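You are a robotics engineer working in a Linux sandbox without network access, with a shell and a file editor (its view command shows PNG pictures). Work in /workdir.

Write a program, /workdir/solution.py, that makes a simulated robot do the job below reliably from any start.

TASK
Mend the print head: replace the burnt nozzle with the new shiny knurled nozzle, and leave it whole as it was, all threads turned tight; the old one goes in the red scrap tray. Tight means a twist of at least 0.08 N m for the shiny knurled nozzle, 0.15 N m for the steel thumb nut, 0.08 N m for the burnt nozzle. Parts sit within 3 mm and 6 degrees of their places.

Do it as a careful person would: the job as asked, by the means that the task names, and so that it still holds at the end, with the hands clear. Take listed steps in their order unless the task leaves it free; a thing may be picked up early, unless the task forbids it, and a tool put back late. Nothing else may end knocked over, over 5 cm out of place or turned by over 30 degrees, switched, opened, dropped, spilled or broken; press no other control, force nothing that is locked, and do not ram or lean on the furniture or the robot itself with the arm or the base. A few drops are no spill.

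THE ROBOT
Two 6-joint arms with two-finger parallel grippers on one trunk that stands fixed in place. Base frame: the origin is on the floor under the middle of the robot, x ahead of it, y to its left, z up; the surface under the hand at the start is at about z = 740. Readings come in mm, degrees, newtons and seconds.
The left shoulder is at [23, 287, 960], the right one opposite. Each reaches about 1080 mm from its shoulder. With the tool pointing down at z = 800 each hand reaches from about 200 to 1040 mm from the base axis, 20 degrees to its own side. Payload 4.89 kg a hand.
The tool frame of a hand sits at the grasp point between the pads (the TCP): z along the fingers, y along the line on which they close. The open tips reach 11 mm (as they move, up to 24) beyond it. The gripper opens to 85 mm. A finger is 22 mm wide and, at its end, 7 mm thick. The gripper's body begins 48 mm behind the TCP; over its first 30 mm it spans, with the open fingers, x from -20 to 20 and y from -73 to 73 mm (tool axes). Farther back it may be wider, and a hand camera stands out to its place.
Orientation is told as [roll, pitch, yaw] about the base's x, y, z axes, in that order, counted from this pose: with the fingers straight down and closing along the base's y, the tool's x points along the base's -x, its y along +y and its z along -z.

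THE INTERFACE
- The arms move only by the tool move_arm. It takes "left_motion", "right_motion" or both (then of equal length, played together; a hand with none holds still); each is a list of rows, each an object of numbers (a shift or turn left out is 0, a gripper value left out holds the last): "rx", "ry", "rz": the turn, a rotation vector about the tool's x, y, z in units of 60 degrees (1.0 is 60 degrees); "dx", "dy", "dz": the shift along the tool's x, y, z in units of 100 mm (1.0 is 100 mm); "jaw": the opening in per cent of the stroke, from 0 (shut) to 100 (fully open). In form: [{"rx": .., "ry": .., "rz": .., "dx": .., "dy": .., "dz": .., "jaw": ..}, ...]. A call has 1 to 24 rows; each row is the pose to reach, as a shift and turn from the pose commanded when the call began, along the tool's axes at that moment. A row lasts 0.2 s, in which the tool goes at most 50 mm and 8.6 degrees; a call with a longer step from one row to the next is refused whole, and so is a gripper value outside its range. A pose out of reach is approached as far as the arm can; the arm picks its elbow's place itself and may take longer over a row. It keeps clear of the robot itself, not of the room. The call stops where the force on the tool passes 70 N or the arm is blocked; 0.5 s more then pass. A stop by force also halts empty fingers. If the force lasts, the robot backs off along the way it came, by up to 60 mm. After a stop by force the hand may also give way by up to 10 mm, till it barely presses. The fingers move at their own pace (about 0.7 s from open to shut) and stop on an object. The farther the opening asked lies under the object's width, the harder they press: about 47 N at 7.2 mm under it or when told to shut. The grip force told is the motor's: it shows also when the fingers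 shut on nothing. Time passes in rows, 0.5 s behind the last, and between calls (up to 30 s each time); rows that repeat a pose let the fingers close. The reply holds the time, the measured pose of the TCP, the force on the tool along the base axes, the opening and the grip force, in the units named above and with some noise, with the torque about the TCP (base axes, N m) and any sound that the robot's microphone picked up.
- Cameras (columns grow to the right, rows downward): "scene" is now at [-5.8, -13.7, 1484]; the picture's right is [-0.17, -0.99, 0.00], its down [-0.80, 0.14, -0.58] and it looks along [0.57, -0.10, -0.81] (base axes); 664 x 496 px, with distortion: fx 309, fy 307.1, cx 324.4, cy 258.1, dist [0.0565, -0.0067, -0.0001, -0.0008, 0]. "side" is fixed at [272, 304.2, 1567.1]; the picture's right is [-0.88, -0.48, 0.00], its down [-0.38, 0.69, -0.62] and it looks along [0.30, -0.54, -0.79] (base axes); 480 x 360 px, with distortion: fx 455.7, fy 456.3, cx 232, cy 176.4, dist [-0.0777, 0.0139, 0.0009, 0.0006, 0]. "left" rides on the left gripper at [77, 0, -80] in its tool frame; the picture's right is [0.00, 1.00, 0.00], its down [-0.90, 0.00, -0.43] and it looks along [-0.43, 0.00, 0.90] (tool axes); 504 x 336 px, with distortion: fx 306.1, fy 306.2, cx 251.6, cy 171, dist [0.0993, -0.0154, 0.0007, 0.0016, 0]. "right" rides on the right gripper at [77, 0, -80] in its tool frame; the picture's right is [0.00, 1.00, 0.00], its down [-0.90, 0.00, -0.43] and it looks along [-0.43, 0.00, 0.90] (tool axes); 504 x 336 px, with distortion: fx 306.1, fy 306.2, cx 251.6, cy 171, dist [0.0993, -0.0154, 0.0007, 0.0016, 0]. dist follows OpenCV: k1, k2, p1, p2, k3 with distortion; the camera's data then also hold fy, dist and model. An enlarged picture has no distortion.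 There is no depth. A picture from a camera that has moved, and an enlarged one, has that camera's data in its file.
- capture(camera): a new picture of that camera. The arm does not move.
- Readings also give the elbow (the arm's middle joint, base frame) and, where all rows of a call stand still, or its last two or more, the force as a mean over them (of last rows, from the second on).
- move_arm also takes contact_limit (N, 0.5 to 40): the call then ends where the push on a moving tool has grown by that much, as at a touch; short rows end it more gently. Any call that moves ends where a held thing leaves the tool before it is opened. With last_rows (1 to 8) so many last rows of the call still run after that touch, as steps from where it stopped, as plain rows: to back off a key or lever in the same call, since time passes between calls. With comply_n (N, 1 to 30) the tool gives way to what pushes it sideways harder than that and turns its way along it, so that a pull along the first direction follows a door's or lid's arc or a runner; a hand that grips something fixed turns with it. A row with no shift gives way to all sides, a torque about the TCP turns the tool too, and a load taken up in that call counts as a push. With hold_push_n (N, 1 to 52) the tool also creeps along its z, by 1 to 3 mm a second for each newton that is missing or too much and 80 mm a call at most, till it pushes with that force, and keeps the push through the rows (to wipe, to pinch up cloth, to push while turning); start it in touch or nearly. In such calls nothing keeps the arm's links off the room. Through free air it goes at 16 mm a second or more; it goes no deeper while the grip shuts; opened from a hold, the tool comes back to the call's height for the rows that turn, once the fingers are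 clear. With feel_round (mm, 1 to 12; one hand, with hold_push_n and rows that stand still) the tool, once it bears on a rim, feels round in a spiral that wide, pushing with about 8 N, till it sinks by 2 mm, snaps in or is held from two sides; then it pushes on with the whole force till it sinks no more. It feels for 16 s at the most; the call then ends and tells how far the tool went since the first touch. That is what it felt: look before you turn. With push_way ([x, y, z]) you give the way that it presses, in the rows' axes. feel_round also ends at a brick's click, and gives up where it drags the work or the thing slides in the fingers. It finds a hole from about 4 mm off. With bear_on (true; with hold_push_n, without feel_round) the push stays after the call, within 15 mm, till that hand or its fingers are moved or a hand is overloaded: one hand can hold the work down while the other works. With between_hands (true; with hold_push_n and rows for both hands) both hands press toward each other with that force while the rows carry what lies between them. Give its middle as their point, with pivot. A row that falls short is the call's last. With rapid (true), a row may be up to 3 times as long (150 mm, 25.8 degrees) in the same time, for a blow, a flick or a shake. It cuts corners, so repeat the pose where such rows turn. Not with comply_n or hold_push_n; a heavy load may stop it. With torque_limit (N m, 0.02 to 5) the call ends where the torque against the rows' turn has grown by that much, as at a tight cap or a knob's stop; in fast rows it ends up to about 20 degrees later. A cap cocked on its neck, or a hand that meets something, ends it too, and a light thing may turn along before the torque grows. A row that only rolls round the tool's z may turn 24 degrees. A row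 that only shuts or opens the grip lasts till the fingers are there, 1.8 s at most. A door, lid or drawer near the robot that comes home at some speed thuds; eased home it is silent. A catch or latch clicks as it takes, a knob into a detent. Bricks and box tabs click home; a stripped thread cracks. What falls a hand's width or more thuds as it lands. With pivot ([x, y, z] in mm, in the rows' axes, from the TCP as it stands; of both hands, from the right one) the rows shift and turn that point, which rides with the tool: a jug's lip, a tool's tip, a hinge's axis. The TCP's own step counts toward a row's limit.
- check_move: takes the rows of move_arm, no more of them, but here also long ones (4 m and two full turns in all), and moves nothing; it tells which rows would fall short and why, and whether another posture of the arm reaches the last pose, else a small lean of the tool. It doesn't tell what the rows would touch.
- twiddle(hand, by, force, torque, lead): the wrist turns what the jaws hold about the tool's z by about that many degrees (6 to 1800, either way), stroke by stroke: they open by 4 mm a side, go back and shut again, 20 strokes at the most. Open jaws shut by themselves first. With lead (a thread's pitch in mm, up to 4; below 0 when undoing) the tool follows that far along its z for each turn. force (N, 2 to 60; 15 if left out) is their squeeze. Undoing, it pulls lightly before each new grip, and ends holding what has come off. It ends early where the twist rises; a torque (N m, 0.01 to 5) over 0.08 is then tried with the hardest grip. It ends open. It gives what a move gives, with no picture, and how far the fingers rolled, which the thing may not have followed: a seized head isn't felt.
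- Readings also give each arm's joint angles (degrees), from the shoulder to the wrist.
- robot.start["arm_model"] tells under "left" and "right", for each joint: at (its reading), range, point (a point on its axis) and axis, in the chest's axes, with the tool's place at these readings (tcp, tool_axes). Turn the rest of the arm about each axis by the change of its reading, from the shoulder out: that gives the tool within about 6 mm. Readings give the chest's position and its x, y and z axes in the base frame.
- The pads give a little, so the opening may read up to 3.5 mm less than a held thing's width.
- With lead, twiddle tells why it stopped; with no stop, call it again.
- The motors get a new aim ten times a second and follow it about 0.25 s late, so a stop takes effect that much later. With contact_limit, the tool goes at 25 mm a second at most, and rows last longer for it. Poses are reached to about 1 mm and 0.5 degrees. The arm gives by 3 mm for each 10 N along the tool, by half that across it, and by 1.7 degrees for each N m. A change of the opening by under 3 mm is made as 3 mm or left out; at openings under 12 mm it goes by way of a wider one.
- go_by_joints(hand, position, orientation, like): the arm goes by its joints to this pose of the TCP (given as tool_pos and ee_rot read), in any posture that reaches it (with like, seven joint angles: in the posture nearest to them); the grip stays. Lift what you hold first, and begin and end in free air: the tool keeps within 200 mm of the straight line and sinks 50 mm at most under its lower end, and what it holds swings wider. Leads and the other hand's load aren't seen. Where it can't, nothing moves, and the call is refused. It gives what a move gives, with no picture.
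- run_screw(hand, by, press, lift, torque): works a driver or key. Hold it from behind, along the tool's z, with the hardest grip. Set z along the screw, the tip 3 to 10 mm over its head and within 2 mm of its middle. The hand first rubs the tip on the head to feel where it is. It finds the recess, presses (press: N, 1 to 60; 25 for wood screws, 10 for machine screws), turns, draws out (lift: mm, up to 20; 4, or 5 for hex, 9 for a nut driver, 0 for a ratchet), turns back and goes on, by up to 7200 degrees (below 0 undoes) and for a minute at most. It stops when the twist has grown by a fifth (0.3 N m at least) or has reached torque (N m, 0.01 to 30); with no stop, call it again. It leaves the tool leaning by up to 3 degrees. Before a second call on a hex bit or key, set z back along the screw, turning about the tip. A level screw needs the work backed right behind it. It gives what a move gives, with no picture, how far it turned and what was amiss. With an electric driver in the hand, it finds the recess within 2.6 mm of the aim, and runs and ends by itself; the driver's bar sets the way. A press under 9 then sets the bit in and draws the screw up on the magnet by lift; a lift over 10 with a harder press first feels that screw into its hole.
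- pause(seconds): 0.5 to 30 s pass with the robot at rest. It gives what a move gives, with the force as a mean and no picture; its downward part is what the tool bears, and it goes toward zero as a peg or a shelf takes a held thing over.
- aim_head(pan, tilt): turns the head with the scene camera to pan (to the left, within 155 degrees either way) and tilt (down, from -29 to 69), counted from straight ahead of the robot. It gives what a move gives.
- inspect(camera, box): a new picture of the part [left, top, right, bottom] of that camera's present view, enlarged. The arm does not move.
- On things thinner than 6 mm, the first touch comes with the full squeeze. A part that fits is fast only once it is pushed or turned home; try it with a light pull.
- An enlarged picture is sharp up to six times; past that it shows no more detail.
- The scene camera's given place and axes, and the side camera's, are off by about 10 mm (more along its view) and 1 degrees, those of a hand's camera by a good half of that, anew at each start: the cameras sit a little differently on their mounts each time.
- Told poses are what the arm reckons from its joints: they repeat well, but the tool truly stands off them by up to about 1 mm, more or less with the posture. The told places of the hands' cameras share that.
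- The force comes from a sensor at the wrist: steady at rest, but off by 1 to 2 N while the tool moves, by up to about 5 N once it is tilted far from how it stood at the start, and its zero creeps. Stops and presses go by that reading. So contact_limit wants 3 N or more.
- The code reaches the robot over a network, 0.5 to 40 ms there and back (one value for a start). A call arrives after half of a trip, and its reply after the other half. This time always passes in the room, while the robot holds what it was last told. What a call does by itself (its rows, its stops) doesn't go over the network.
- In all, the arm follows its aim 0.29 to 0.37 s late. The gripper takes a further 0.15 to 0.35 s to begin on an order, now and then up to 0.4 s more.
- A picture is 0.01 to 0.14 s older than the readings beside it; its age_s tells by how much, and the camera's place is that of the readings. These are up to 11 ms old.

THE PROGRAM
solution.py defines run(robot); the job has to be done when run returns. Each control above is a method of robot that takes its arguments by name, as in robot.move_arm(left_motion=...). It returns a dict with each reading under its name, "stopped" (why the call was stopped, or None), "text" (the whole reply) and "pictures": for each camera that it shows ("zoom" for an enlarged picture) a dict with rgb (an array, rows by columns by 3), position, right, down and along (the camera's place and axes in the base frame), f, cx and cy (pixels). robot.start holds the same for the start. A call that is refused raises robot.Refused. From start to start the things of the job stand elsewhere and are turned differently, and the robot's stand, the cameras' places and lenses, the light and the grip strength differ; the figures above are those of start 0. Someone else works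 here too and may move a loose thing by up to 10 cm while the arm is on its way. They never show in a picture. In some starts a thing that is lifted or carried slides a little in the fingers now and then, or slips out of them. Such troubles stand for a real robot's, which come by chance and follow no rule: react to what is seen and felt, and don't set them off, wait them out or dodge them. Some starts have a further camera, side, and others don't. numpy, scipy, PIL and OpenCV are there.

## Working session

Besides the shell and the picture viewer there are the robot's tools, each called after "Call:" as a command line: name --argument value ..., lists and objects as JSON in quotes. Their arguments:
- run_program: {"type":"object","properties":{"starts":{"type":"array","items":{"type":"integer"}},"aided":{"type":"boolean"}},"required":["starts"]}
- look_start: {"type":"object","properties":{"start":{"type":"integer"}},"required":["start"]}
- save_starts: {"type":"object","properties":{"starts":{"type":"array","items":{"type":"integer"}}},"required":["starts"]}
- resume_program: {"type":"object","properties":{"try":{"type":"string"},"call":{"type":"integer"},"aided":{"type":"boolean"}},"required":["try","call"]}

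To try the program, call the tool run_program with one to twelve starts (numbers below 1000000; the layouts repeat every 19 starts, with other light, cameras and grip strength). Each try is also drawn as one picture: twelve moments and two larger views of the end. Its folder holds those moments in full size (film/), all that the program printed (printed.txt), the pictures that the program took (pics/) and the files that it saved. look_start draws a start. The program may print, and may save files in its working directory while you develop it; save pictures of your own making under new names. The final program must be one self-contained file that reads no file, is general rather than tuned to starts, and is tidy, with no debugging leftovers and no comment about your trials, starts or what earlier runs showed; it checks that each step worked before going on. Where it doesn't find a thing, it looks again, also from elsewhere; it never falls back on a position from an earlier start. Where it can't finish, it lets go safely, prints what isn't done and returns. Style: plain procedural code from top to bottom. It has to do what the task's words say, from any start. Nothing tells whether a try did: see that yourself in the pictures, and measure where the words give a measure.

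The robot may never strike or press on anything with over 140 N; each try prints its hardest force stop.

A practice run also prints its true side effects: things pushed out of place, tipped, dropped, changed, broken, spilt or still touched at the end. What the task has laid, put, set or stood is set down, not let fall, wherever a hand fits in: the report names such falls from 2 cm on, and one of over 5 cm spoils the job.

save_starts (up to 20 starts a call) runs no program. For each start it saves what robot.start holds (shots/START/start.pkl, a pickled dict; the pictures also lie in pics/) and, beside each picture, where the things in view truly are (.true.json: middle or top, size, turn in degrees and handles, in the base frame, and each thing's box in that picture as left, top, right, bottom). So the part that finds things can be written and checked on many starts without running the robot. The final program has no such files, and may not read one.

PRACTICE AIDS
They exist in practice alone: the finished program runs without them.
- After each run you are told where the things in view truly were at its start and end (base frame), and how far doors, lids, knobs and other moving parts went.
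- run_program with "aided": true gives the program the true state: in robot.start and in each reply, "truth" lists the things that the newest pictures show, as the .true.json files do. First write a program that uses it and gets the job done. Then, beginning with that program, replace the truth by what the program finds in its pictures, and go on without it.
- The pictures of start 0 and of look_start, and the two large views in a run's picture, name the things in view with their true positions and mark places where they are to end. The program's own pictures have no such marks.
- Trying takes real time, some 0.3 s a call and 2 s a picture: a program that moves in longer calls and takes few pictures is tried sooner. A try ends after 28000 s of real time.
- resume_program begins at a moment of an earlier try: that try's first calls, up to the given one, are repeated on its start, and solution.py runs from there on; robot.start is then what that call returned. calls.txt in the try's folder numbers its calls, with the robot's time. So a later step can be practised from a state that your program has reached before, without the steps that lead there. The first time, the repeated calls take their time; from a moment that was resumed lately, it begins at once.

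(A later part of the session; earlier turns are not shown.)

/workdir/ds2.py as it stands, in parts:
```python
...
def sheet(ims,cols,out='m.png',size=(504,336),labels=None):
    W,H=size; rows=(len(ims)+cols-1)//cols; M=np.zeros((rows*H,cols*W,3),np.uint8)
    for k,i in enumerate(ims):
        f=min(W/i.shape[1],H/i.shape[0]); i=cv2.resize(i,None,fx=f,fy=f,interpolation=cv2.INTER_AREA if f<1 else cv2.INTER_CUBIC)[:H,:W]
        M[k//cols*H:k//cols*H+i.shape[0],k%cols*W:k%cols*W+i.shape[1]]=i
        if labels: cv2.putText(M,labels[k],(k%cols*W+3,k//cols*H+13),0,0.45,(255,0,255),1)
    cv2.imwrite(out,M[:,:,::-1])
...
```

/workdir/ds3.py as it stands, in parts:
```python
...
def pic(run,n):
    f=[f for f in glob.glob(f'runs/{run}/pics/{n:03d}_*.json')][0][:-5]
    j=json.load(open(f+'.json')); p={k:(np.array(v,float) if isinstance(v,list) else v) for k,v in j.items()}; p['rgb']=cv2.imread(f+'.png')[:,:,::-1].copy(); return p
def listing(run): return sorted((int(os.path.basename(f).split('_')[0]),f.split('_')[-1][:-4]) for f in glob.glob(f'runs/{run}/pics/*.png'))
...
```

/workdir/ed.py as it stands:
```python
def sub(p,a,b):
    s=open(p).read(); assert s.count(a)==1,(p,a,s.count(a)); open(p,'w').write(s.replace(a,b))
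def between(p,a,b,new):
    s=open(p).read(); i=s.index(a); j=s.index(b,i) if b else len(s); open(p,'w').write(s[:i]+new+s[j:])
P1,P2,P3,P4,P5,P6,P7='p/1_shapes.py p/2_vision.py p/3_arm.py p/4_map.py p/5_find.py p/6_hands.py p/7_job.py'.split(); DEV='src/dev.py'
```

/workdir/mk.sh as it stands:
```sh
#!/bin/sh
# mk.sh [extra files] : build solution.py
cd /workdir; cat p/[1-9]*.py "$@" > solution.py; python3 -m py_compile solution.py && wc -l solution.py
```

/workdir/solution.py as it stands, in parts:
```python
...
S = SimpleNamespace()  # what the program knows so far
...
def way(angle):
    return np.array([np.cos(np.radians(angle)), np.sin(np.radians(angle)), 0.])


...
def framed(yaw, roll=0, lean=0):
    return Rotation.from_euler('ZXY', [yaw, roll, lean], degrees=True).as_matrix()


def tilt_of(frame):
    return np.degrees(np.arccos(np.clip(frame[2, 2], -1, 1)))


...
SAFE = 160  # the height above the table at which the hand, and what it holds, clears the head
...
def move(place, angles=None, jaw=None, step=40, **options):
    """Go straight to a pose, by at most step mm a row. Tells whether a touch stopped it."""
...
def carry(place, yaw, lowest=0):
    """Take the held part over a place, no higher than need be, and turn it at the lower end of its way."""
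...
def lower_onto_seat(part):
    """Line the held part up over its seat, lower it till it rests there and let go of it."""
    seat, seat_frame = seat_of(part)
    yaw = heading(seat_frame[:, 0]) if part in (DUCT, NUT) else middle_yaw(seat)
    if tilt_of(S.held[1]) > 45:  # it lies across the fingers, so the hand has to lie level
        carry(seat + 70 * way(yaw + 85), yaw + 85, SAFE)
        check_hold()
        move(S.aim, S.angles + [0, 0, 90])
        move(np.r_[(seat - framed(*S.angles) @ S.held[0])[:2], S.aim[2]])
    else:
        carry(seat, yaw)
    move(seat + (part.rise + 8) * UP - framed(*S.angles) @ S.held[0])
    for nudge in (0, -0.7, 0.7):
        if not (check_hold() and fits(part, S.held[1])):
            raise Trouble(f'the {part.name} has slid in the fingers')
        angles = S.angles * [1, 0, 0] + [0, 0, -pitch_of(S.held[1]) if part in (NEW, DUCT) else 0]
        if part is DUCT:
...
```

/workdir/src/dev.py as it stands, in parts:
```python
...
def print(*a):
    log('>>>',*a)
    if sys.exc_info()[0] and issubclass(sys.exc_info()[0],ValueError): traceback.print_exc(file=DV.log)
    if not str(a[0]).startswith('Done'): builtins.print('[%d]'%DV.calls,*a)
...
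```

Call:
run_program --starts '[408,409,410,411,412,413,414,415,416,417,418,419]'

```text
start 408: the program ran to its end; ended at 1307 s after 379 calls; force stops 0; side effects: none; picture: runs/052_start408/film.png
truly, at the start (base frame, mm): cooling duct middle [465.0, 40.0, 824.0], turned -90.0 degrees; shiny knurled nozzle middle [408.0, -47.0, 747.0], turned -177.0 degrees; silicone sock middle [465.0, 63.0, 831.0], turned -90.0 degrees; steel thumb nut middle [465.0, 9.0, 826.0], turned -90.0 degrees; red scrap tray top [341.0, 75.0, 744.0], turned -90.0 degrees; print head leaflet middle [730.0, -24.0, 873.0], turned -86.0 degrees; gearbox leaflet middle [729.0, -465.0, 873.0], turned -90.0 degrees; ring gear middle [510.0, -190.0, 746.0], turned -90.0 degrees; gearbox base middle [505.0, -376.0, 769.0], turned -90.0 degrees; sun gear middle [392.0, -180.0, 776.0], turned -90.0 degrees; hand crank middle [390.0, -277.0, 757.0], turned -94.0 degrees
truly, at the end (base frame, mm): cooling duct middle [465.0, 41.0, 824.0], turned -90.0 degrees; shiny knurled nozzle middle [465.0, 63.0, 831.0], turned -4.0 degrees; silicone sock middle [465.0, 63.0, 831.0], turned -76.0 degrees; steel thumb nut middle [465.0, 9.0, 826.0], turned -105.0 degrees; burnt nozzle middle [341.0, 75.0, 761.0], turned -46.0 degrees; red scrap tray top [341.0, 75.0, 744.0], turned -90.0 degrees; scrap tray middle [341.0, 75.0, 752.0], turned -90.0 degrees; nozzle stand middle [350.0, -45.0, 752.0], turned -90.0 degrees; planet gear middle [323.0, -145.0, 751.0], turned -90.0 degrees; sun gear middle [392.0, -180.0, 776.0], turned -90.0 degrees; brass thumb nut middle [395.0, -575.0, 748.0], turned 90.0 degrees; brass thumb nut middle [395.0, -515.0, 748.0], turned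 90.0 degrees; skate bearing middle [320.0, -533.0, 755.0], turned -90.0 degrees; skate bearing middle [320.0, -479.0, 755.0], turned -90.0 degrees; planet gear middle [323.0, -220.0, 751.0], turned -79.0 degrees; bearing stand middle [320.0, -560.0, 748.0], turned -90.0 degrees
Done: find and measure the head.
Done: find the new nozzle.
Done: take off the thumb nut.
Done: take off the cooling duct.
Done: take off the silicone sock.
Done: put the burnt nozzle in the scrap tray.
Could not screw in the new nozzle: the new nozzle is no longer where it was.
Done: screw in the new nozzle.
Done: press on the silicone sock.
Done: put on the cooling duct.
Done: screw on the thumb nut.
Done: see that the burnt nozzle lies in the scrap tray.

start 409: the program ran to its end; ended at 1366 s after 421 calls; force stops 0; side effects: none; picture: runs/052_start409/film.png
truly, at the start (base frame, mm): cooling duct middle [665.0, 91.0, 824.0], turned -90.0 degrees; shiny knurled nozzle middle [616.0, 207.0, 747.0], turned -2.0 degrees; silicone sock middle [665.0, 113.0, 831.0], turned -90.0 degrees; steel thumb nut middle [665.0, 59.0, 826.0], turned -90.0 degrees; burnt nozzle middle [665.0, 113.0, 831.0], turned -90.0 degrees; red scrap tray top [532.0, 123.0, 744.0], turned 75.0 degrees; sun gear middle [592.0, -130.0, 776.0], turned -90.0 degrees; planet gear middle [523.0, -95.0, 751.0], turned -90.0 degrees; planet gear middle [523.0, -170.0, 751.0], turned -79.0 degrees; hand crank middle [591.0, -227.0, 757.0], turned -94.0 degrees; planet gear middle [523.0, -245.0, 751.0], turned -68.0 degrees; nozzle stand middle [550.0, 5.0, 752.0], turned -90.0 degrees; ring gear middle [710.0, -140.0, 746.0], turned -90.0 degrees; scrap tray middle [532.0, 123.0, 752.0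], turned 75.0 degrees; gearbox base middle [705.0, -326.0, 769.0], turned -90.0 degrees; shaft cap middle [590.0, -400.0, 747.0], turned 90.0 degrees
truly, at the end (base frame, mm): cooling duct middle [665.0, 91.0, 824.0], turned -90.0 degrees; shiny knurled nozzle middle [665.0, 113.0, 831.0], turned 73.0 degrees; silicone sock middle [665.0, 113.0, 831.0], turned -90.0 degrees; steel thumb nut middle [665.0, 59.0, 826.0], turned -16.0 degrees; burnt nozzle middle [532.0, 123.0, 761.0], turned 73.0 degrees; red scrap tray top [532.0, 123.0, 744.0], turned 75.0 degrees; scrap tray middle [532.0, 123.0, 752.0], turned 75.0 degrees; nozzle stand middle [550.0, 5.0, 752.0], turned -90.0 degrees; planet gear middle [523.0, -95.0, 751.0], turned -90.0 degrees; sun gear middle [592.0, -130.0, 776.0], turned -90.0 degrees; planet gear middle [523.0, -170.0, 751.0], turned -79.0 degrees; skate bearing middle [520.0, -483.0, 755.0], turned -90.0 degrees; bearing stand middle [520.0, -510.0, 748.0], turned -90.0 degrees; ring gear middle [710.0, -140.0, 746.0], turned -90.0 degrees; skate bearing middle [520.0, -429.0, 755.0], turned -90.0 degrees; brass thumb nut middle [595.0, -525.0, 748.0], turned 90.0 degrees
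Done: find and measure the head.
Done: find the new nozzle.
Done: take off the thumb nut.
Done: take off the cooling duct.
Done: take off the silicone sock.
Done: put the burnt nozzle in the scrap tray.
Done: screw in the new nozzle.
Done: press on the silicone sock.
Could not put on the cooling duct: stopped in row 3 (left hand): the held thing left the tool; the commanded pose is now the measured one.
Could not put on the cooling duct: stopped in row 5 (left hand): the held thing left the tool; the commanded pose is now the measured one.
Done: put on the cooling duct.
Done: screw on the thumb nut.
Done: see that the burnt nozzle lies in the scrap tray.

start 410: the program ran to its end; ended at 1270 s after 363 calls; force stops 0; side effects: none; picture: runs/052_start410/film.png
truly, at the start (base frame, mm): cooling duct middle [665.0, -10.0, 824.0], turned -90.0 degrees; shiny knurled nozzle middle [750.0, -39.0, 747.0], turned -145.0 degrees; silicone sock middle [665.0, 13.0, 831.0], turned -90.0 degrees; steel thumb nut middle [665.0, -41.0, 826.0], turned -90.0 degrees; burnt nozzle middle [665.0, 13.0, 831.0], turned -90.0 degrees; red scrap tray top [549.0, 6.0, 744.0], turned -139.0 degrees; sun gear middle [592.0, -230.0, 776.0], turned -90.0 degrees; planet gear middle [523.0, -195.0, 751.0], turned -90.0 degrees; planet gear middle [523.0, -270.0, 751.0], turned -79.0 degrees; scrap tray middle [549.0, 6.0, 752.0], turned -139.0 degrees; nozzle stand middle [550.0, -95.0, 752.0], turned -90.0 degrees; planet gear middle [523.0, -345.0, 751.0], turned -68.0 degrees; hand crank middle [590.0, -327.0, 757.0], turned -94.0 degrees; ring gear middle [710.0, -240.0, 746.0], turned -90.0 degrees
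truly, at the end (base frame, mm): cooling duct middle [665.0, -9.0, 824.0], turned -89.0 degrees; shiny knurled nozzle middle [665.0, 13.0, 831.0], turned 122.0 degrees; silicone sock middle [665.0, 13.0, 831.0], turned -79.0 degrees; steel thumb nut middle [665.0, -41.0, 826.0], turned 20.0 degrees; burnt nozzle middle [548.0, 6.0, 761.0], turned 55.0 degrees; red scrap tray top [549.0, 6.0, 744.0], turned -139.0 degrees; scrap tray middle [549.0, 6.0, 752.0], turned -139.0 degrees; nozzle stand middle [550.0, -95.0, 752.0], turned -90.0 degrees; planet gear middle [523.0, -195.0, 751.0], turned -90.0 degrees; sun gear middle [592.0, -230.0, 776.0], turned -90.0 degrees; planet gear middle [523.0, -270.0, 751.0], turned -79.0 degrees; ring gear middle [710.0, -240.0, 746.0], turned -90.0 degrees; skate bearing middle [520.0, -583.0, 755.0], turned -90.0 degrees; skate bearing middle [520.0, -529.0, 755.0], turned -90.0 degrees; bearing stand middle [520.0, -610.0, 748.0], turned -90.0 degrees; print head leaflet middle [913.0, -69.0, 873.0], turned -86.0 degrees
Done: find and measure the head.
Done: find the new nozzle.
Done: take off the thumb nut.
Done: take off the cooling duct.
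Done: take off the silicone sock.
Done: put the burnt nozzle in the scrap tray.
Done: screw in the new nozzle.
Done: press on the silicone sock.
Done: put on the cooling duct.
Done: screw on the thumb nut.
Done: see that the burnt nozzle lies in the scrap tray.

start 411: the program ran to its end; ended at 1155 s after 330 calls; force stops 0; side effects: none; picture: runs/052_start411/film.png
truly, at the start (base frame, mm): cooling duct middle [515.0, 40.0, 824.0], turned -90.0 degrees; shiny knurled nozzle middle [422.0, 93.0, 747.0], turned -91.0 degrees; silicone sock middle [515.0, 63.0, 831.0], turned -90.0 degrees; steel thumb nut middle [515.0, 9.0, 826.0], turned -90.0 degrees; burnt nozzle middle [515.0, 63.0, 831.0], turned -90.0 degrees; red scrap tray top [613.0, -4.0, 744.0], turned 5.0 degrees; ring gear middle [560.0, -190.0, 746.0], turned -90.0 degrees; print head leaflet middle [779.0, -15.0, 873.0], turned -90.0 degrees; sun gear middle [442.0, -180.0, 776.0], turned -90.0 degrees; scrap tray middle [613.0, -4.0, 752.0], turned 5.0 degrees; hand crank middle [440.0, -277.0, 757.0], turned -94.0 degrees; planet gear middle [373.0, -145.0, 751.0], turned -90.0 degrees; nozzle stand middle [400.0, -45.0, 752.0], turned -90.0 degrees; planet gear middle [373.0, -220.0, 751.0], turned -79.0 degrees; gearbox base middle [555.0, -376.0, 769.0], turned -90.0 degrees; planet gear middle [373.0, -295.0, 751.0], turned -68.0 degrees
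truly, at the end (base frame, mm): cooling duct middle [515.0, 40.0, 824.0], turned -90.0 degrees; shiny knurled nozzle middle [515.0, 63.0, 831.0], turned 69.0 degrees; silicone sock middle [515.0, 63.0, 831.0], turned -92.0 degrees; steel thumb nut middle [515.0, 9.0, 826.0], turned -104.0 degrees; burnt nozzle middle [615.0, -3.0, 761.0], turned -47.0 degrees; red scrap tray top [613.0, -4.0, 744.0], turned 6.0 degrees; print head leaflet middle [779.0, -15.0, 873.0], turned -90.0 degrees; scrap tray middle [613.0, -4.0, 752.0], turned 6.0 degrees; ring gear middle [560.0, -190.0, 746.0], turned -90.0 degrees; nozzle stand middle [400.0, -45.0, 752.0], turned -90.0 degrees; sun gear middle [442.0, -180.0, 776.0], turned -90.0 degrees; skate bearing middle [370.0, -533.0, 755.0], turned -90.0 degrees; planet gear middle [373.0, -145.0, 751.0], turned -90.0 degrees; brass thumb nut middle [445.0, -575.0, 748.0], turned 90.0 degrees; skate bearing middle [370.0, -479.0, 755.0], turned -90.0 degrees; brass thumb nut middle [445.0, -515.0, 748.0], turned 90.0 degrees
Done: find and measure the head.
Done: find the new nozzle.
Done: take off the thumb nut.
Done: take off the cooling duct.
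Done: take off the silicone sock.
Done: put the burnt nozzle in the scrap tray.
Done: screw in the new nozzle.
Done: press on the silicone sock.
Done: put on the cooling duct.
Done: screw on the thumb nut.
Done: see that the burnt nozzle lies in the scrap tray.

start 412: the program ran to its end; ended at 1698 s after 627 calls; force stops 0; side effects: none; picture: runs/052_start412/film.png
truly, at the start (base frame, mm): cooling duct middle [515.0, 140.0, 824.0], turned -90.0 degrees; shiny knurled nozzle middle [570.0, 14.0, 747.0], turned 111.0 degrees; silicone sock middle [515.0, 163.0, 831.0], turned -90.0 degrees; steel thumb nut middle [515.0, 109.0, 826.0], turned -90.0 degrees; burnt nozzle middle [515.0, 163.0, 831.0], turned -90.0 degrees; red scrap tray top [417.0, 147.0, 744.0], turned -152.0 degrees; sun gear middle [442.0, -80.0, 776.0], turned -90.0 degrees; ring gear middle [560.0, -90.0, 746.0], turned -90.0 degrees; print head leaflet middle [760.0, 83.0, 873.0], turned -91.0 degrees; hand crank middle [440.0, -177.0, 757.0], turned -94.0 degrees; planet gear middle [373.0, -45.0, 751.0], turned -90.0 degrees; planet gear middle [373.0, -120.0, 751.0], turned -79.0 degrees; nozzle stand middle [400.0, 55.0, 752.0], turned -90.0 degrees; gearbox base middle [555.0, -276.0, 769.0], turned -90.0 degrees; planet gear middle [373.0, -195.0, 751.0], turned -68.0 degrees; scrap tray middle [417.0, 147.0, 752.0], turned -152.0 degrees
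truly, at the end (base frame, mm): cooling duct middle [515.0, 141.0, 824.0], turned -90.0 degrees; shiny knurled nozzle middle [515.0, 163.0, 831.0], turned 71.0 degrees; silicone sock middle [515.0, 163.0, 831.0], turned 150.0 degrees; steel thumb nut middle [515.0, 109.0, 826.0], turned 107.0 degrees; burnt nozzle middle [418.0, 146.0, 761.0], turned -121.0 degrees; red scrap tray top [417.0, 147.0, 744.0], turned -152.0 degrees; scrap tray middle [417.0, 147.0, 752.0], turned -152.0 degrees; nozzle stand middle [400.0, 55.0, 752.0], turned -90.0 degrees; planet gear middle [373.0, -45.0, 751.0], turned -90.0 degrees; sun gear middle [442.0, -80.0, 776.0], turned -90.0 degrees; planet gear middle [373.0, -120.0, 751.0], turned -79.0 degrees; ring gear middle [560.0, -90.0, 746.0], turned -90.0 degrees; brass thumb nut middle [445.0, -475.0, 748.0], turned 90.0 degrees; skate bearing middle [370.0, -433.0, 755.0], turned -90.0 degrees; print head leaflet middle [762.0, 83.0, 873.0], turned -91.0 degrees; bearing stand middle [370.0, -460.0, 748.0], turned -90.0 degrees
Done: find and measure the head.
Done: find the new nozzle.
Done: take off the thumb nut.
Done: take off the cooling duct.
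Done: take off the silicone sock.
Done: put the burnt nozzle in the scrap tray.
Done: screw in the new nozzle.
Could not press on the silicone sock: stopped in row 2 (left hand): the held thing left the tool; the commanded pose is now the measured one.
Could not press on the silicone sock: no good grip on the silicone sock was found.
Could not press on the silicone sock: stopped in row 4 (left hand): the held thing left the tool; the commanded pose is now the measured one.
Done: press on the silicone sock.
Done: put on the cooling duct.
Done: screw on the thumb nut.
Done: see that the burnt nozzle lies in the scrap tray.

start 413: the program ran to its end; ended at 1209 s after 341 calls; force stops 0; side effects: none; picture: runs/052_start413/film.png
truly, at the start (base frame, mm): cooling duct middle [565.0, -9.0, 824.0], turned -90.0 degrees; shiny knurled nozzle middle [619.0, -121.0, 747.0], turned -40.0 degrees; silicone sock middle [565.0, 13.0, 831.0], turned -90.0 degrees; steel thumb nut middle [565.0, -41.0, 826.0], turned -90.0 degrees; red scrap tray top [445.0, 80.0, 744.0], turned -90.0 degrees; gearbox leaflet middle [829.0, -515.0, 873.0], turned -90.0 degrees; gearbox base middle [605.0, -426.0, 769.0], turned -90.0 degrees; ring gear middle [610.0, -240.0, 746.0], turned -90.0 degrees; hand crank middle [491.0, -327.0, 757.0], turned -94.0 degrees; sun gear middle [492.0, -230.0, 776.0], turned -90.0 degrees; print head leaflet middle [823.0, -72.0, 873.0], turned -86.0 degrees; shaft cap middle [490.0, -500.0, 747.0], turned 90.0 degrees; planet gear middle [423.0, -345.0, 751.0], turned -68.0 degrees; three-armed cover middle [609.0, -627.0, 751.0], turned -82.0 degrees; planet gear middle [423.0, -270.0, 751.0], turned -79.0 degrees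; brass thumb nut middle [495.0, -565.0, 748.0], turned 90.0 degrees
truly, at the end (base frame, mm): cooling duct middle [565.0, -9.0, 824.0], turned -90.0 degrees; shiny knurled nozzle middle [565.0, 13.0, 831.0], turned 64.0 degrees; silicone sock middle [565.0, 13.0, 831.0], turned -91.0 degrees; steel thumb nut middle [565.0, -41.0, 826.0], turned -146.0 degrees; burnt nozzle middle [444.0, 80.0, 761.0], turned -31.0 degrees; red scrap tray top [445.0, 80.0, 744.0], turned -90.0 degrees; scrap tray middle [445.0, 80.0, 752.0], turned -90.0 degrees; nozzle stand middle [450.0, -95.0, 752.0], turned -90.0 degrees; skate bearing middle [420.0, -583.0, 755.0], turned -90.0 degrees; planet gear middle [423.0, -195.0, 751.0], turned -90.0 degrees; skate bearing middle [420.0, -529.0, 755.0], turned -90.0 degrees; bearing stand middle [420.0, -610.0, 748.0], turned -90.0 degrees; brass thumb nut middle [495.0, -565.0, 748.0], turned 90.0 degrees; sun gear middle [492.0, -230.0, 776.0], turned -90.0 degrees; brass thumb nut middle [495.0, -625.0, 748.0], turned 90.0 degrees; shaft cap middle [490.0, -500.0, 747.0], turned 90.0 degrees
Done: find and measure the head.
Done: find the new nozzle.
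Done: take off the thumb nut.
Done: take off the cooling duct.
Done: take off the silicone sock.
Done: put the burnt nozzle in the scrap tray.
Done: screw in the new nozzle.
Done: press on the silicone sock.
Done: put on the cooling duct.
Done: screw on the thumb nut.
Done: see that the burnt nozzle lies in the scrap tray.

start 414: the program ran to its end; ended at 1182 s after 338 calls; force stops 0; side effects: none; picture: runs/052_start414/film.png
truly, at the start (base frame, mm): cooling duct middle [565.0, -10.0, 824.0], turned -90.0 degrees; shiny knurled nozzle middle [664.0, 5.0, 747.0], turned 112.0 degrees; silicone sock middle [565.0, 13.0, 831.0], turned -90.0 degrees; steel thumb nut middle [565.0, -41.0, 826.0], turned -90.0 degrees; burnt nozzle middle [565.0, 13.0, 831.0], turned -90.0 degrees; red scrap tray top [462.0, 48.0, 744.0], turned -132.0 degrees; sun gear middle [492.0, -230.0, 776.0], turned -90.0 degrees; planet gear middle [423.0, -195.0, 751.0], turned -90.0 degrees; ring gear middle [610.0, -240.0, 746.0], turned -90.0 degrees; planet gear middle [423.0, -270.0, 751.0], turned -79.0 degrees; nozzle stand middle [450.0, -95.0, 752.0], turned -90.0 degrees; hand crank middle [490.0, -327.0, 757.0], turned -94.0 degrees; planet gear middle [423.0, -345.0, 751.0], turned -68.0 degrees; print head leaflet middle [825.0, -77.0, 873.0], turned -91.0 degrees
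truly, at the end (base frame, mm): cooling duct middle [565.0, -9.0, 824.0], turned -90.0 degrees; shiny knurled nozzle middle [565.0, 13.0, 831.0], turned 60.0 degrees; silicone sock middle [565.0, 13.0, 831.0], turned 179.0 degrees; steel thumb nut middle [565.0, -41.0, 826.0], turned 36.0 degrees; burnt nozzle middle [462.0, 48.0, 761.0], turned 59.0 degrees; red scrap tray top [462.0, 48.0, 744.0], turned -132.0 degrees; scrap tray middle [462.0, 48.0, 752.0], turned -132.0 degrees; nozzle stand middle [450.0, -95.0, 752.0], turned -90.0 degrees; planet gear middle [423.0, -195.0, 751.0], turned -90.0 degrees; sun gear middle [492.0, -230.0, 776.0], turned -90.0 degrees; skate bearing middle [420.0, -583.0, 755.0], turned -90.0 degrees; skate bearing middle [420.0, -529.0, 755.0], turned -90.0 degrees; bearing stand middle [420.0, -610.0, 748.0], turned -90.0 degrees; brass thumb nut middle [495.0, -565.0, 748.0], turned 90.0 degrees; brass thumb nut middle [495.0, -625.0, 748.0], turned 90.0 degrees; shaft cap middle [490.0, -500.0, 747.0], turned 90.0 degrees
Done: find and measure the head.
Done: find the new nozzle.
Done: take off the thumb nut.
Done: take off the cooling duct.
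Done: take off the silicone sock.
Done: put the burnt nozzle in the scrap tray.
Done: screw in the new nozzle.
Done: press on the silicone sock.
Done: put on the cooling duct.
Done: screw on the thumb nut.
Done: see that the burnt nozzle lies in the scrap tray.

start 415: the program ran to its end; ended at 1231 s after 367 calls; force stops 0; side effects: none; picture: runs/052_start415/film.png
truly, at the start (base frame, mm): cooling duct middle [515.0, -10.0, 824.0], turned -90.0 degrees; shiny knurled nozzle middle [481.0, -113.0, 747.0], turned -7.0 degrees; silicone sock middle [515.0, 13.0, 831.0], turned -90.0 degrees; steel thumb nut middle [515.0, -41.0, 826.0], turned -90.0 degrees; burnt nozzle middle [515.0, 13.0, 831.0], turned -90.0 degrees; red scrap tray top [384.0, 21.0, 744.0], turned 5.0 degrees; print head leaflet middle [808.0, -66.0, 873.0], turned -90.0 degrees; ring gear middle [560.0, -240.0, 746.0], turned -90.0 degrees; sun gear middle [442.0, -230.0, 776.0], turned -90.0 degrees; gearbox leaflet middle [779.0, -515.0, 873.0], turned -90.0 degrees; gearbox base middle [555.0, -426.0, 769.0], turned -90.0 degrees; hand crank middle [440.0, -327.0, 757.0], turned -94.0 degrees; planet gear middle [373.0, -270.0, 751.0], turned -79.0 degrees; planet gear middle [373.0, -195.0, 751.0], turned -90.0 degrees; nozzle stand middle [400.0, -95.0, 752.0], turned -90.0 degrees; planet gear middle [373.0, -345.0, 751.0], turned -68.0 degrees
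truly, at the end (base frame, mm): cooling duct middle [515.0, -9.0, 824.0], turned -90.0 degrees; shiny knurled nozzle middle [515.0, 13.0, 831.0], turned 58.0 degrees; silicone sock middle [515.0, 13.0, 831.0], turned -104.0 degrees; steel thumb nut middle [515.0, -41.0, 826.0], turned -103.0 degrees; burnt nozzle middle [384.0, 20.0, 761.0], turned -42.0 degrees; red scrap tray top [384.0, 21.0, 744.0], turned 5.0 degrees; scrap tray middle [384.0, 21.0, 752.0], turned 5.0 degrees; nozzle stand middle [400.0, -95.0, 752.0], turned -90.0 degrees; planet gear middle [373.0, -195.0, 751.0], turned -90.0 degrees; sun gear middle [442.0, -230.0, 776.0], turned -90.0 degrees; skate bearing middle [370.0, -583.0, 755.0], turned -90.0 degrees; skate bearing middle [370.0, -529.0, 755.0], turned -90.0 degrees; brass thumb nut middle [445.0, -565.0, 748.0], turned 90.0 degrees; planet gear middle [373.0, -270.0, 751.0], turned -79.0 degrees; brass thumb nut middle [445.0, -625.0, 748.0], turned 90.0 degrees; shaft cap middle [440.0, -500.0, 747.0], turned 90.0 degrees
Done: find and measure the head.
Done: find the new nozzle.
Done: take off the thumb nut.
Done: take off the cooling duct.
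Done: take off the silicone sock.
Done: put the burnt nozzle in the scrap tray.
Done: screw in the new nozzle.
Done: press on the silicone sock.
Done: put on the cooling duct.
Done: screw on the thumb nut.
Done: see that the burnt nozzle lies in the scrap tray.

start 416: the program ran to its end; ended at 1249 s after 371 calls; force stops 0; side effects: none; picture: runs/052_start416/film.png
truly, at the start (base frame, mm): cooling duct middle [665.0, -59.0, 824.0], turned -90.0 degrees; shiny knurled nozzle middle [557.0, -65.0, 747.0], turned -150.0 degrees; silicone sock middle [665.0, -37.0, 831.0], turned -90.0 degrees; steel thumb nut middle [665.0, -91.0, 826.0], turned -90.0 degrees; burnt nozzle middle [665.0, -37.0, 831.0], turned -90.0 degrees; red scrap tray top [758.0, -93.0, 744.0], turned 169.0 degrees; sun gear middle [592.0, -280.0, 776.0], turned -90.0 degrees; hand crank middle [591.0, -377.0, 757.0], turned -94.0 degrees; planet gear middle [523.0, -320.0, 751.0], turned -79.0 degrees; planet gear middle [523.0, -395.0, 751.0], turned -68.0 degrees; planet gear middle [523.0, -245.0, 751.0], turned -90.0 degrees; ring gear middle [710.0, -290.0, 746.0], turned -90.0 degrees; nozzle stand middle [550.0, -145.0, 752.0], turned -90.0 degrees; gearbox base middle [705.0, -476.0, 769.0], turned -90.0 degrees; shaft cap middle [590.0, -550.0, 747.0], turned 90.0 degrees; skate bearing middle [520.0, -579.0, 755.0], turned -90.0 degrees
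truly, at the end (base frame, mm): cooling duct middle [665.0, -59.0, 824.0], turned -90.0 degrees; shiny knurled nozzle middle [665.0, -37.0, 831.0], turned 63.0 degrees; silicone sock middle [665.0, -37.0, 831.0], turned -83.0 degrees; steel thumb nut middle [665.0, -91.0, 826.0], turned -88.0 degrees; burnt nozzle middle [757.0, -93.0, 761.0], turned -30.0 degrees; red scrap tray top [758.0, -93.0, 744.0], turned 169.0 degrees; scrap tray middle [758.0, -93.0, 752.0], turned 169.0 degrees; print head leaflet middle [929.0, -115.0, 873.0], turned -90.0 degrees; ring gear middle [710.0, -290.0, 746.0], turned -90.0 degrees; nozzle stand middle [550.0, -145.0, 752.0], turned -90.0 degrees; sun gear middle [592.0, -280.0, 776.0], turned -90.0 degrees; planet gear middle [523.0, -245.0, 751.0], turned -90.0 degrees; skate bearing middle [520.0, -579.0, 755.0], turned -90.0 degrees; skate bearing middle [520.0, -633.0, 755.0], turned -90.0 degrees; planet gear middle [523.0, -320.0, 751.0], turned -79.0 degrees; bearing stand middle [520.0, -660.0, 748.0], turned -90.0 degrees
Done: find and measure the head.
Done: find the new nozzle.
Done: take off the thumb nut.
Done: take off the cooling duct.
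Done: take off the silicone sock.
Done: put the burnt nozzle in the scrap tray.
Done: screw in the new nozzle.
Could not press on the silicone sock: the silicone sock is no longer where it was.
Done: press on the silicone sock.
Done: put on the cooling duct.
Done: screw on the thumb nut.
Done: see that the burnt nozzle lies in the scrap tray.

start 417: the program ran to its end; ended at 1399 s after 423 calls; force stops 0; side effects: none; picture: runs/052_start417/film.png
truly, at the start (base frame, mm): cooling duct middle [465.0, -10.0, 824.0], turned -90.0 degrees; shiny knurled nozzle middle [411.0, 123.0, 747.0], turned 65.0 degrees; silicone sock middle [465.0, 13.0, 831.0], turned -90.0 degrees; steel thumb nut middle [465.0, -41.0, 826.0], turned -90.0 degrees; burnt nozzle middle [465.0, 13.0, 831.0], turned -90.0 degrees; red scrap tray top [345.0, 80.0, 744.0], turned -90.0 degrees; ring gear middle [510.0, -240.0, 746.0], turned -90.0 degrees; sun gear middle [392.0, -230.0, 776.0], turned -90.0 degrees; print head leaflet middle [756.0, -73.0, 873.0], turned -87.0 degrees; hand crank middle [390.0, -327.0, 757.0], turned -94.0 degrees; planet gear middle [323.0, -195.0, 751.0], turned -90.0 degrees; planet gear middle [323.0, -270.0, 751.0], turned -79.0 degrees; nozzle stand middle [350.0, -95.0, 752.0], turned -90.0 degrees; gearbox base middle [505.0, -426.0, 769.0], turned -90.0 degrees; planet gear middle [323.0, -345.0, 751.0], turned -68.0 degrees; scrap tray middle [345.0, 80.0, 752.0], turned -90.0 degrees
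truly, at the end (base frame, mm): cooling duct middle [464.0, -10.0, 824.0], turned -90.0 degrees; shiny knurled nozzle middle [465.0, 13.0, 831.0], turned 49.0 degrees; silicone sock middle [465.0, 13.0, 831.0], turned 151.0 degrees; steel thumb nut middle [465.0, -41.0, 826.0], turned -94.0 degrees; burnt nozzle middle [344.0, 80.0, 760.0], turned -41.0 degrees; red scrap tray top [344.0, 80.0, 744.0], turned -89.0 degrees; scrap tray middle [344.0, 80.0, 752.0], turned -89.0 degrees; nozzle stand middle [350.0, -95.0, 752.0], turned -90.0 degrees; planet gear middle [323.0, -195.0, 751.0], turned -90.0 degrees; brass thumb nut middle [395.0, -565.0, 748.0], turned 90.0 degrees; skate bearing middle [320.0, -583.0, 755.0], turned -90.0 degrees; skate bearing middle [320.0, -529.0, 755.0], turned -90.0 degrees; brass thumb nut middle [395.0, -625.0, 748.0], turned 90.0 degrees; shaft cap middle [390.0, -500.0, 747.0], turned 90.0 degrees; sun gear middle [392.0, -230.0, 776.0], turned -90.0 degrees; bearing stand middle [320.0, -610.0, 748.0], turned -90.0 degrees
Done: find and measure the head.
Done: find the new nozzle.
Done: take off the thumb nut.
Done: take off the cooling duct.
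Done: take off the silicone sock.
Done: put the burnt nozzle in the scrap tray.
Done: screw in the new nozzle.
Done: press on the silicone sock.
Done: put on the cooling duct.
Done: screw on the thumb nut.
Done: see that the burnt nozzle lies in the scrap tray.

start 418: the program ran to its end; ended at 1313 s after 395 calls; force stops 0; side effects: none; picture: runs/052_start418/film.png
truly, at the start (base frame, mm): cooling duct middle [565.0, -59.0, 824.0], turned -90.0 degrees; shiny knurled nozzle middle [604.0, -87.0, 753.0], turned -50.0 degrees; silicone sock middle [565.0, -37.0, 831.0], turned -90.0 degrees; steel thumb nut middle [565.0, -91.0, 826.0], turned -90.0 degrees; burnt nozzle middle [565.0, -37.0, 831.0], turned -90.0 degrees; red scrap tray top [463.0, -44.0, 744.0], turned 38.0 degrees; sun gear middle [492.0, -280.0, 776.0], turned -90.0 degrees; ring gear middle [610.0, -290.0, 746.0], turned -90.0 degrees; hand crank middle [491.0, -377.0, 757.0], turned -94.0 degrees; planet gear middle [423.0, -320.0, 751.0], turned -79.0 degrees; planet gear middle [423.0, -245.0, 751.0], turned -90.0 degrees; planet gear middle [423.0, -395.0, 751.0], turned -68.0 degrees; gearbox base middle [605.0, -476.0, 769.0], turned -90.0 degrees; nozzle stand middle [450.0, -145.0, 752.0], turned -90.0 degrees; scrap tray middle [463.0, -44.0, 752.0], turned 38.0 degrees; print head leaflet middle [818.0, -123.0, 873.0], turned -86.0 degrees
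truly, at the end (base frame, mm): cooling duct middle [565.0, -59.0, 824.0], turned -90.0 degrees; shiny knurled nozzle middle [565.0, -37.0, 831.0], turned 117.0 degrees; silicone sock middle [565.0, -37.0, 831.0], turned -106.0 degrees; steel thumb nut middle [565.0, -91.0, 826.0], turned 38.0 degrees; burnt nozzle middle [464.0, -44.0, 760.0], turned -103.0 degrees; red scrap tray top [463.0, -44.0, 744.0], turned 38.0 degrees; scrap tray middle [463.0, -44.0, 752.0], turned 38.0 degrees; nozzle stand middle [450.0, -145.0, 752.0], turned -90.0 degrees; planet gear middle [423.0, -245.0, 751.0], turned -90.0 degrees; sun gear middle [492.0, -280.0, 776.0], turned -90.0 degrees; skate bearing middle [420.0, -579.0, 755.0], turned -90.0 degrees; planet gear middle [423.0, -320.0, 751.0], turned -79.0 degrees; skate bearing middle [420.0, -633.0, 755.0], turned -90.0 degrees; ring gear middle [610.0, -290.0, 746.0], turned -90.0 degrees; shaft cap middle [490.0, -550.0, 747.0], turned 90.0 degrees; brass thumb nut middle [495.0, -615.0, 748.0], turned 90.0 degrees
Done: find and measure the head.
Done: find the new nozzle.
Done: take off the thumb nut.
Could not take off the cooling duct: stopped in row 11 (left hand): the held thing left the tool; the commanded pose is now the measured one.
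Done: take off the cooling duct.
Done: take off the silicone sock.
Done: put the burnt nozzle in the scrap tray.
Done: screw in the new nozzle.
Done: press on the silicone sock.
Done: put on the cooling duct.
Done: screw on the thumb nut.
Done: see that the burnt nozzle lies in the scrap tray.

start 419: the program ran to its end; ended at 2462 s after 1211 calls; force stops 0; side effects: ph nozzle on the floor; picture: runs/052_start419/film.png
truly, at the start (base frame, mm): cooling duct middle [615.0, 90.0, 824.0], turned -90.0 degrees; shiny knurled nozzle middle [489.0, 79.0, 747.0], turned 51.0 degrees; silicone sock middle [615.0, 113.0, 831.0], turned -90.0 degrees; steel thumb nut middle [615.0, 59.0, 826.0], turned -90.0 degrees; burnt nozzle middle [615.0, 113.0, 831.0], turned -90.0 degrees; red scrap tray top [495.0, 180.0, 744.0], turned -90.0 degrees; sun gear middle [542.0, -130.0, 776.0], turned -90.0 degrees; ring gear middle [660.0, -140.0, 746.0], turned -90.0 degrees; hand crank middle [540.0, -227.0, 757.0], turned -94.0 degrees; gearbox base middle [655.0, -326.0, 769.0], turned -90.0 degrees; planet gear middle [473.0, -170.0, 751.0], turned -79.0 degrees; planet gear middle [473.0, -245.0, 751.0], turned -68.0 degrees; planet gear middle [473.0, -95.0, 751.0], turned -90.0 degrees; shaft cap middle [540.0, -400.0, 747.0], turned 90.0 degrees; nozzle stand middle [500.0, 5.0, 752.0], turned -90.0 degrees; scrap tray middle [495.0, 180.0, 752.0], turned -90.0 degrees
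truly, at the end (base frame, mm): cooling duct middle [724.0, 121.0, 750.0], turned -30.0 degrees; shiny knurled nozzle middle [907.0, 1004.0, 8.0], turned -141.0 degrees; silicone sock middle [599.0, -21.0, 752.0], turned -134.0 degrees; steel thumb nut middle [705.0, 59.0, 747.0], turned 75.0 degrees; burnt nozzle middle [495.0, 180.0, 761.0], turned -45.0 degrees; red scrap tray top [495.0, 180.0, 744.0], turned -90.0 degrees; sun gear middle [542.0, -130.0, 776.0], turned -90.0 degrees; planet gear middle [473.0, -170.0, 751.0], turned -79.0 degrees; hand crank middle [540.0, -227.0, 757.0], turned -94.0 degrees; planet gear middle [473.0, -95.0, 751.0], turned -90.0 degrees; ring gear middle [660.0, -140.0, 746.0], turned -90.0 degrees; planet gear middle [473.0, -245.0, 751.0], turned -68.0 degrees; nozzle stand middle [500.0, 5.0, 752.0], turned -90.0 degrees; gearbox base middle [655.0, -326.0, 769.0], turned -90.0 degrees; shaft cap middle [540.0, -400.0, 747.0], turned 90.0 degrees; skate bearing middle [470.0, -429.0, 755.0], turned -90.0 degrees
Done: find and measure the head.
Done: find the new nozzle.
Done: take off the thumb nut.
Done: take off the cooling duct.
Done: take off the silicone sock.
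Done: put the burnt nozzle in the scrap tray.
Could not screw in the new nozzle: stopped in row 9 (left hand): the held thing left the tool; the commanded pose is now the measured one.
Could not screw in the new nozzle: the new nozzle is not in sight.
Could not screw in the new nozzle: the new nozzle is not in sight.
Could not screw in the new nozzle: the new nozzle is not in sight.
Could not screw in the new nozzle: the new nozzle is not in sight.
Could not screw in the new nozzle: the new nozzle is not in sight.
Could not screw in the new nozzle: the new nozzle is not in sight.
Could not screw in the new nozzle: the new nozzle is not in sight.
Could not screw in the new nozzle: the new nozzle is not in sight.
Could not screw in the new nozzle: the new nozzle is not in sight.
Could not screw in the new nozzle: the new nozzle is not in sight.
Could not screw in the new nozzle: the new nozzle is not in sight.
Not done: screw in the new nozzle; press on the silicone sock; put on the cooling duct; screw on the thumb nut; see that the burnt nozzle lies in the scrap tray.
```

```bash
cd /workdir; cmp solution.py final_052.py && echo same; ls runs/052_start419/film | tr '\n' ' '; cat > t66.py <<'EOF'
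exec(open('ds3.py').read())
run='052_start419'
L=[n for n,k in listing(run) if 150<n<250][:16]
sheet([pic(run,n)['rgb'] for n in L],4,size=(330,220),labels=[str(n)+' '+str((pic(run,n)['position']-[615,113,740]).round()) for n in L])
EOF
python3 t66.py; sed -n 170,205p runs/052_start419/calls.txt | tr '\n' ';'
```

```text
same
00_0s.png 01_45s.png 02_69s.png 03_251s.png 04_403s.png 05_618s.png 06_848s.png 07_1047s.png 08_1439s.png 09_1978s.png 10_2195s.png 11_2462s.png 170 642.8 s move_arm;171 642.8 s inspect;172 643.9 s move_arm;173 646.6 s move_arm;174 648.1 s move_arm;175 649.5 s move_arm;176 650.6 s move_arm;177 651.7 s move_arm;178 653.4 s move_arm;179 656.0 s move_arm;180 657.2 s move_arm;181 661.5 s move_arm;182 661.5 s inspect;183 665.5 s move_arm;184 665.5 s capture;185 668.8 s move_arm;186 668.9 s capture;187 672.1 s move_arm;188 672.1 s capture;189 675.4 s move_arm;190 675.5 s capture;191 680.9 s move_arm;192 682.1 s move_arm;193 682.2 s inspect;194 686.1 s move_arm;195 686.1 s inspect;196 687.9 s move_arm;197 687.9 s inspect;198 690.0 s move_arm;199 690.0 s inspect;200 693.3 s move_arm;201 693.3 s inspect;202 698.8 s move_arm;203 700.0 s move_arm;204 700.1 s inspect;205 701.9 s move_arm;
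```

View /workdir/m.png

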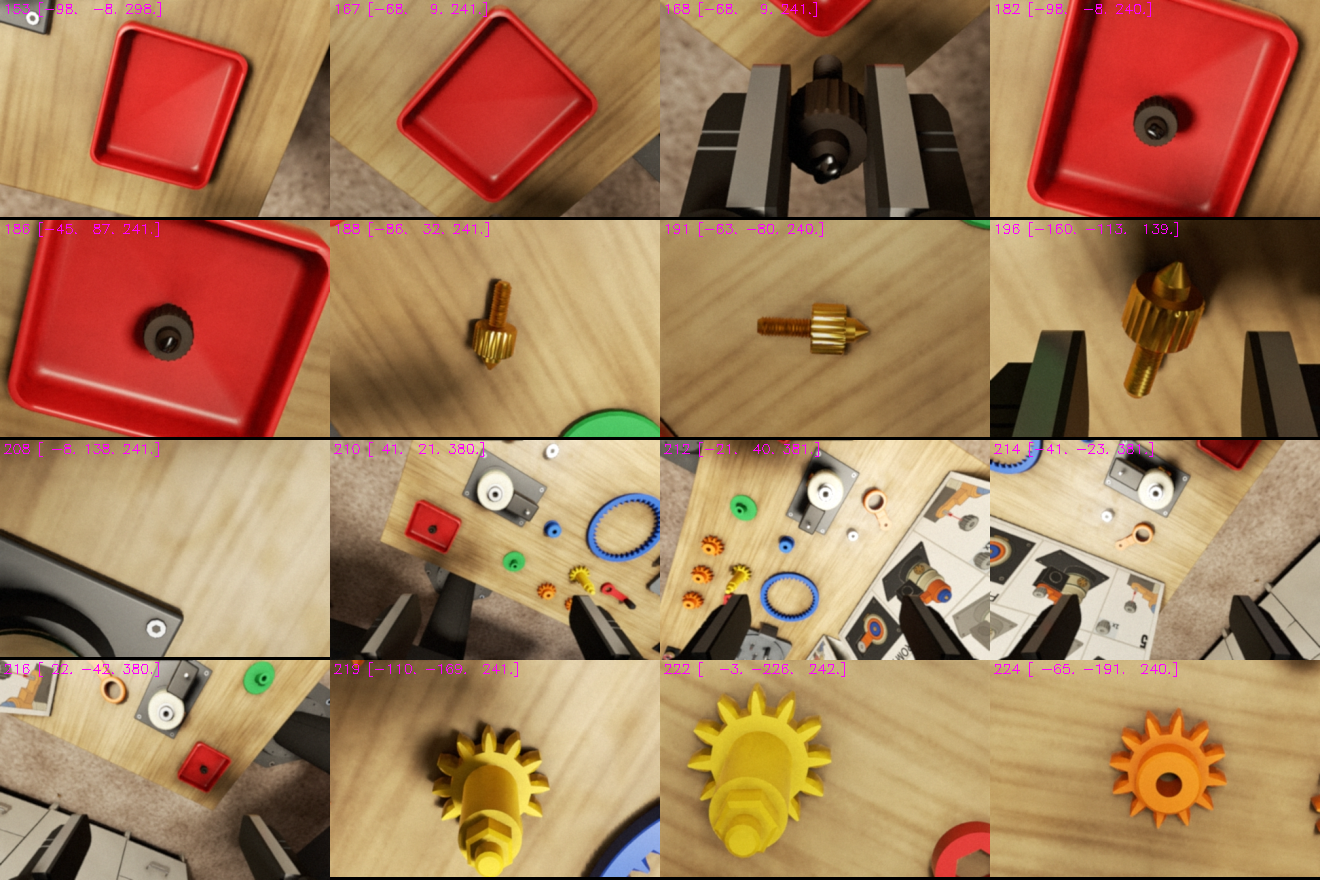

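```bash
cd /workdir && cat > t67.py <<'EOF'
exec(open('ds3.py').read())
run='052_start412'
L=[n for n,k in listing(run) if 262<n<560]
print(len(L)); L=L[:48]
sheet([pic(run,n)['rgb'] for n in L],8,size=(198,132),labels=[str(n)+' %.0f %.0f %.0f'%tuple(pic(run,n)['position']-[515,163,740]) for n in L])
EOF
python3 t67.py
```

```text
54
```

View /workdir/m.png

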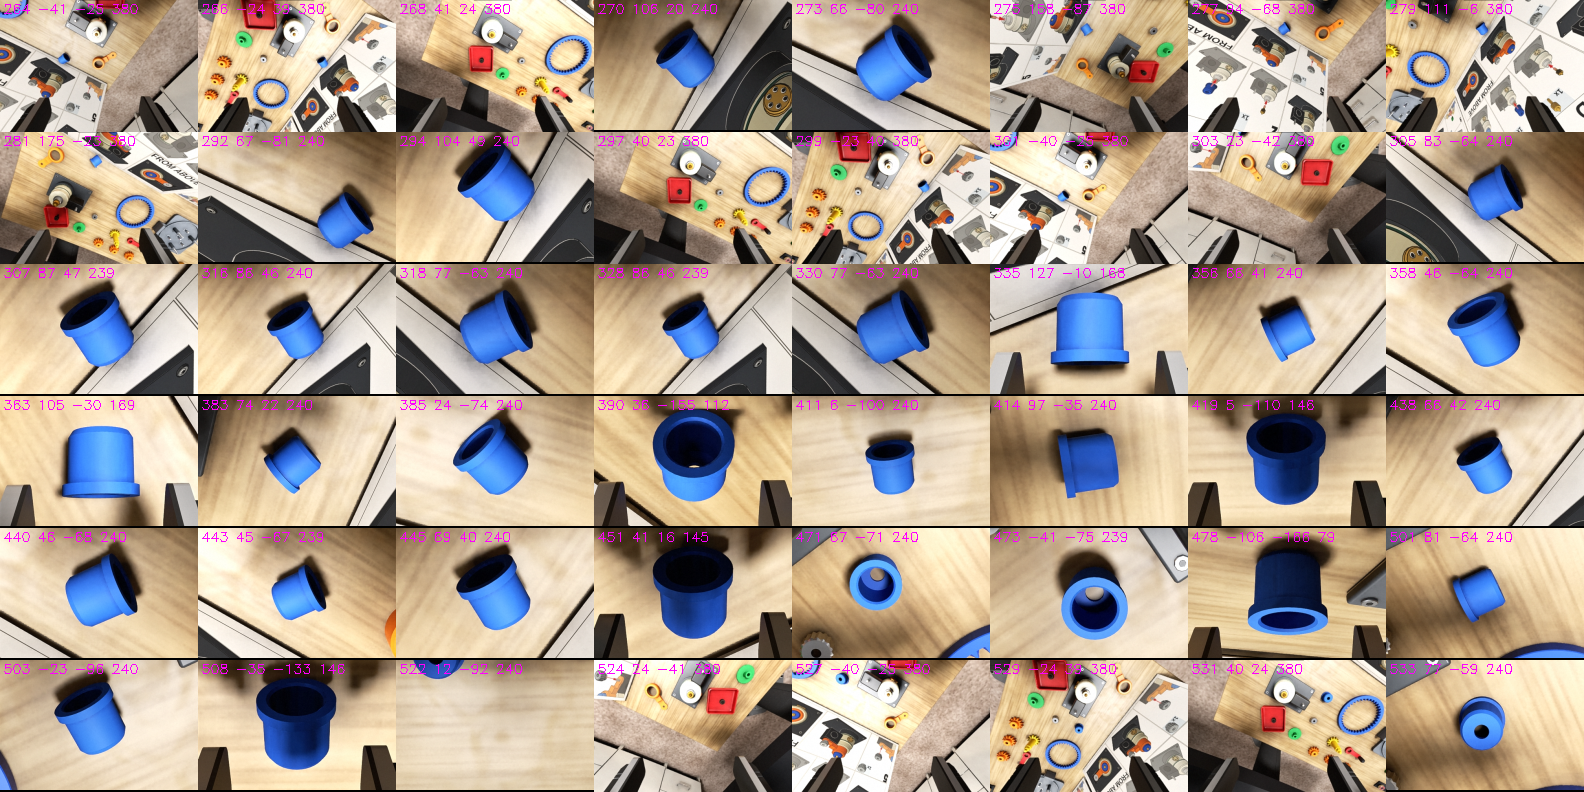

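```bash
cd /workdir && python3 - <<'EOF'
exec(open('ed.py').read())
sub(P7,"""    if tilt_of(S.held[1]) > 45:  # it lies across the fingers, so the hand has to lie level
        carry(seat + 70 * way(yaw + 85), yaw + 85, SAFE)
""","""    if tilt_of(S.held[1]) > 45:  # it lies across the fingers, so the hand is laid level, well in from the table's edge
        carry(seat - 60 * way(yaw + 85), yaw + 85, SAFE)
""")
sub(P7,"move(np.r_[(seat - framed(*S.angles) @ S.held[0])[:2], S.aim[2]])","move(np.r_[(seat - framed(*S.angles) @ S.held[0])[:2], S.aim[2]], step=15)")
EOF
./mk.sh; awk 'length>120' solution.py; diff final_052.py solution.py; cp solution.py final_053.py
```

```text
1422 solution.py
1264,1265c1264,1265
<     if tilt_of(S.held[1]) > 45:  # it lies across the fingers, so the hand has to lie level
<         carry(seat + 70 * way(yaw + 85), yaw + 85, SAFE)
---
>     if tilt_of(S.held[1]) > 45:  # it lies across the fingers, so the hand is laid level, well in from the table's edge
>         carry(seat - 60 * way(yaw + 85), yaw + 85, SAFE)
1268c1268
<         move(np.r_[(seat - framed(*S.angles) @ S.held[0])[:2], S.aim[2]])
---
>         move(np.r_[(seat - framed(*S.angles) @ S.held[0])[:2], S.aim[2]], step=15)
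```

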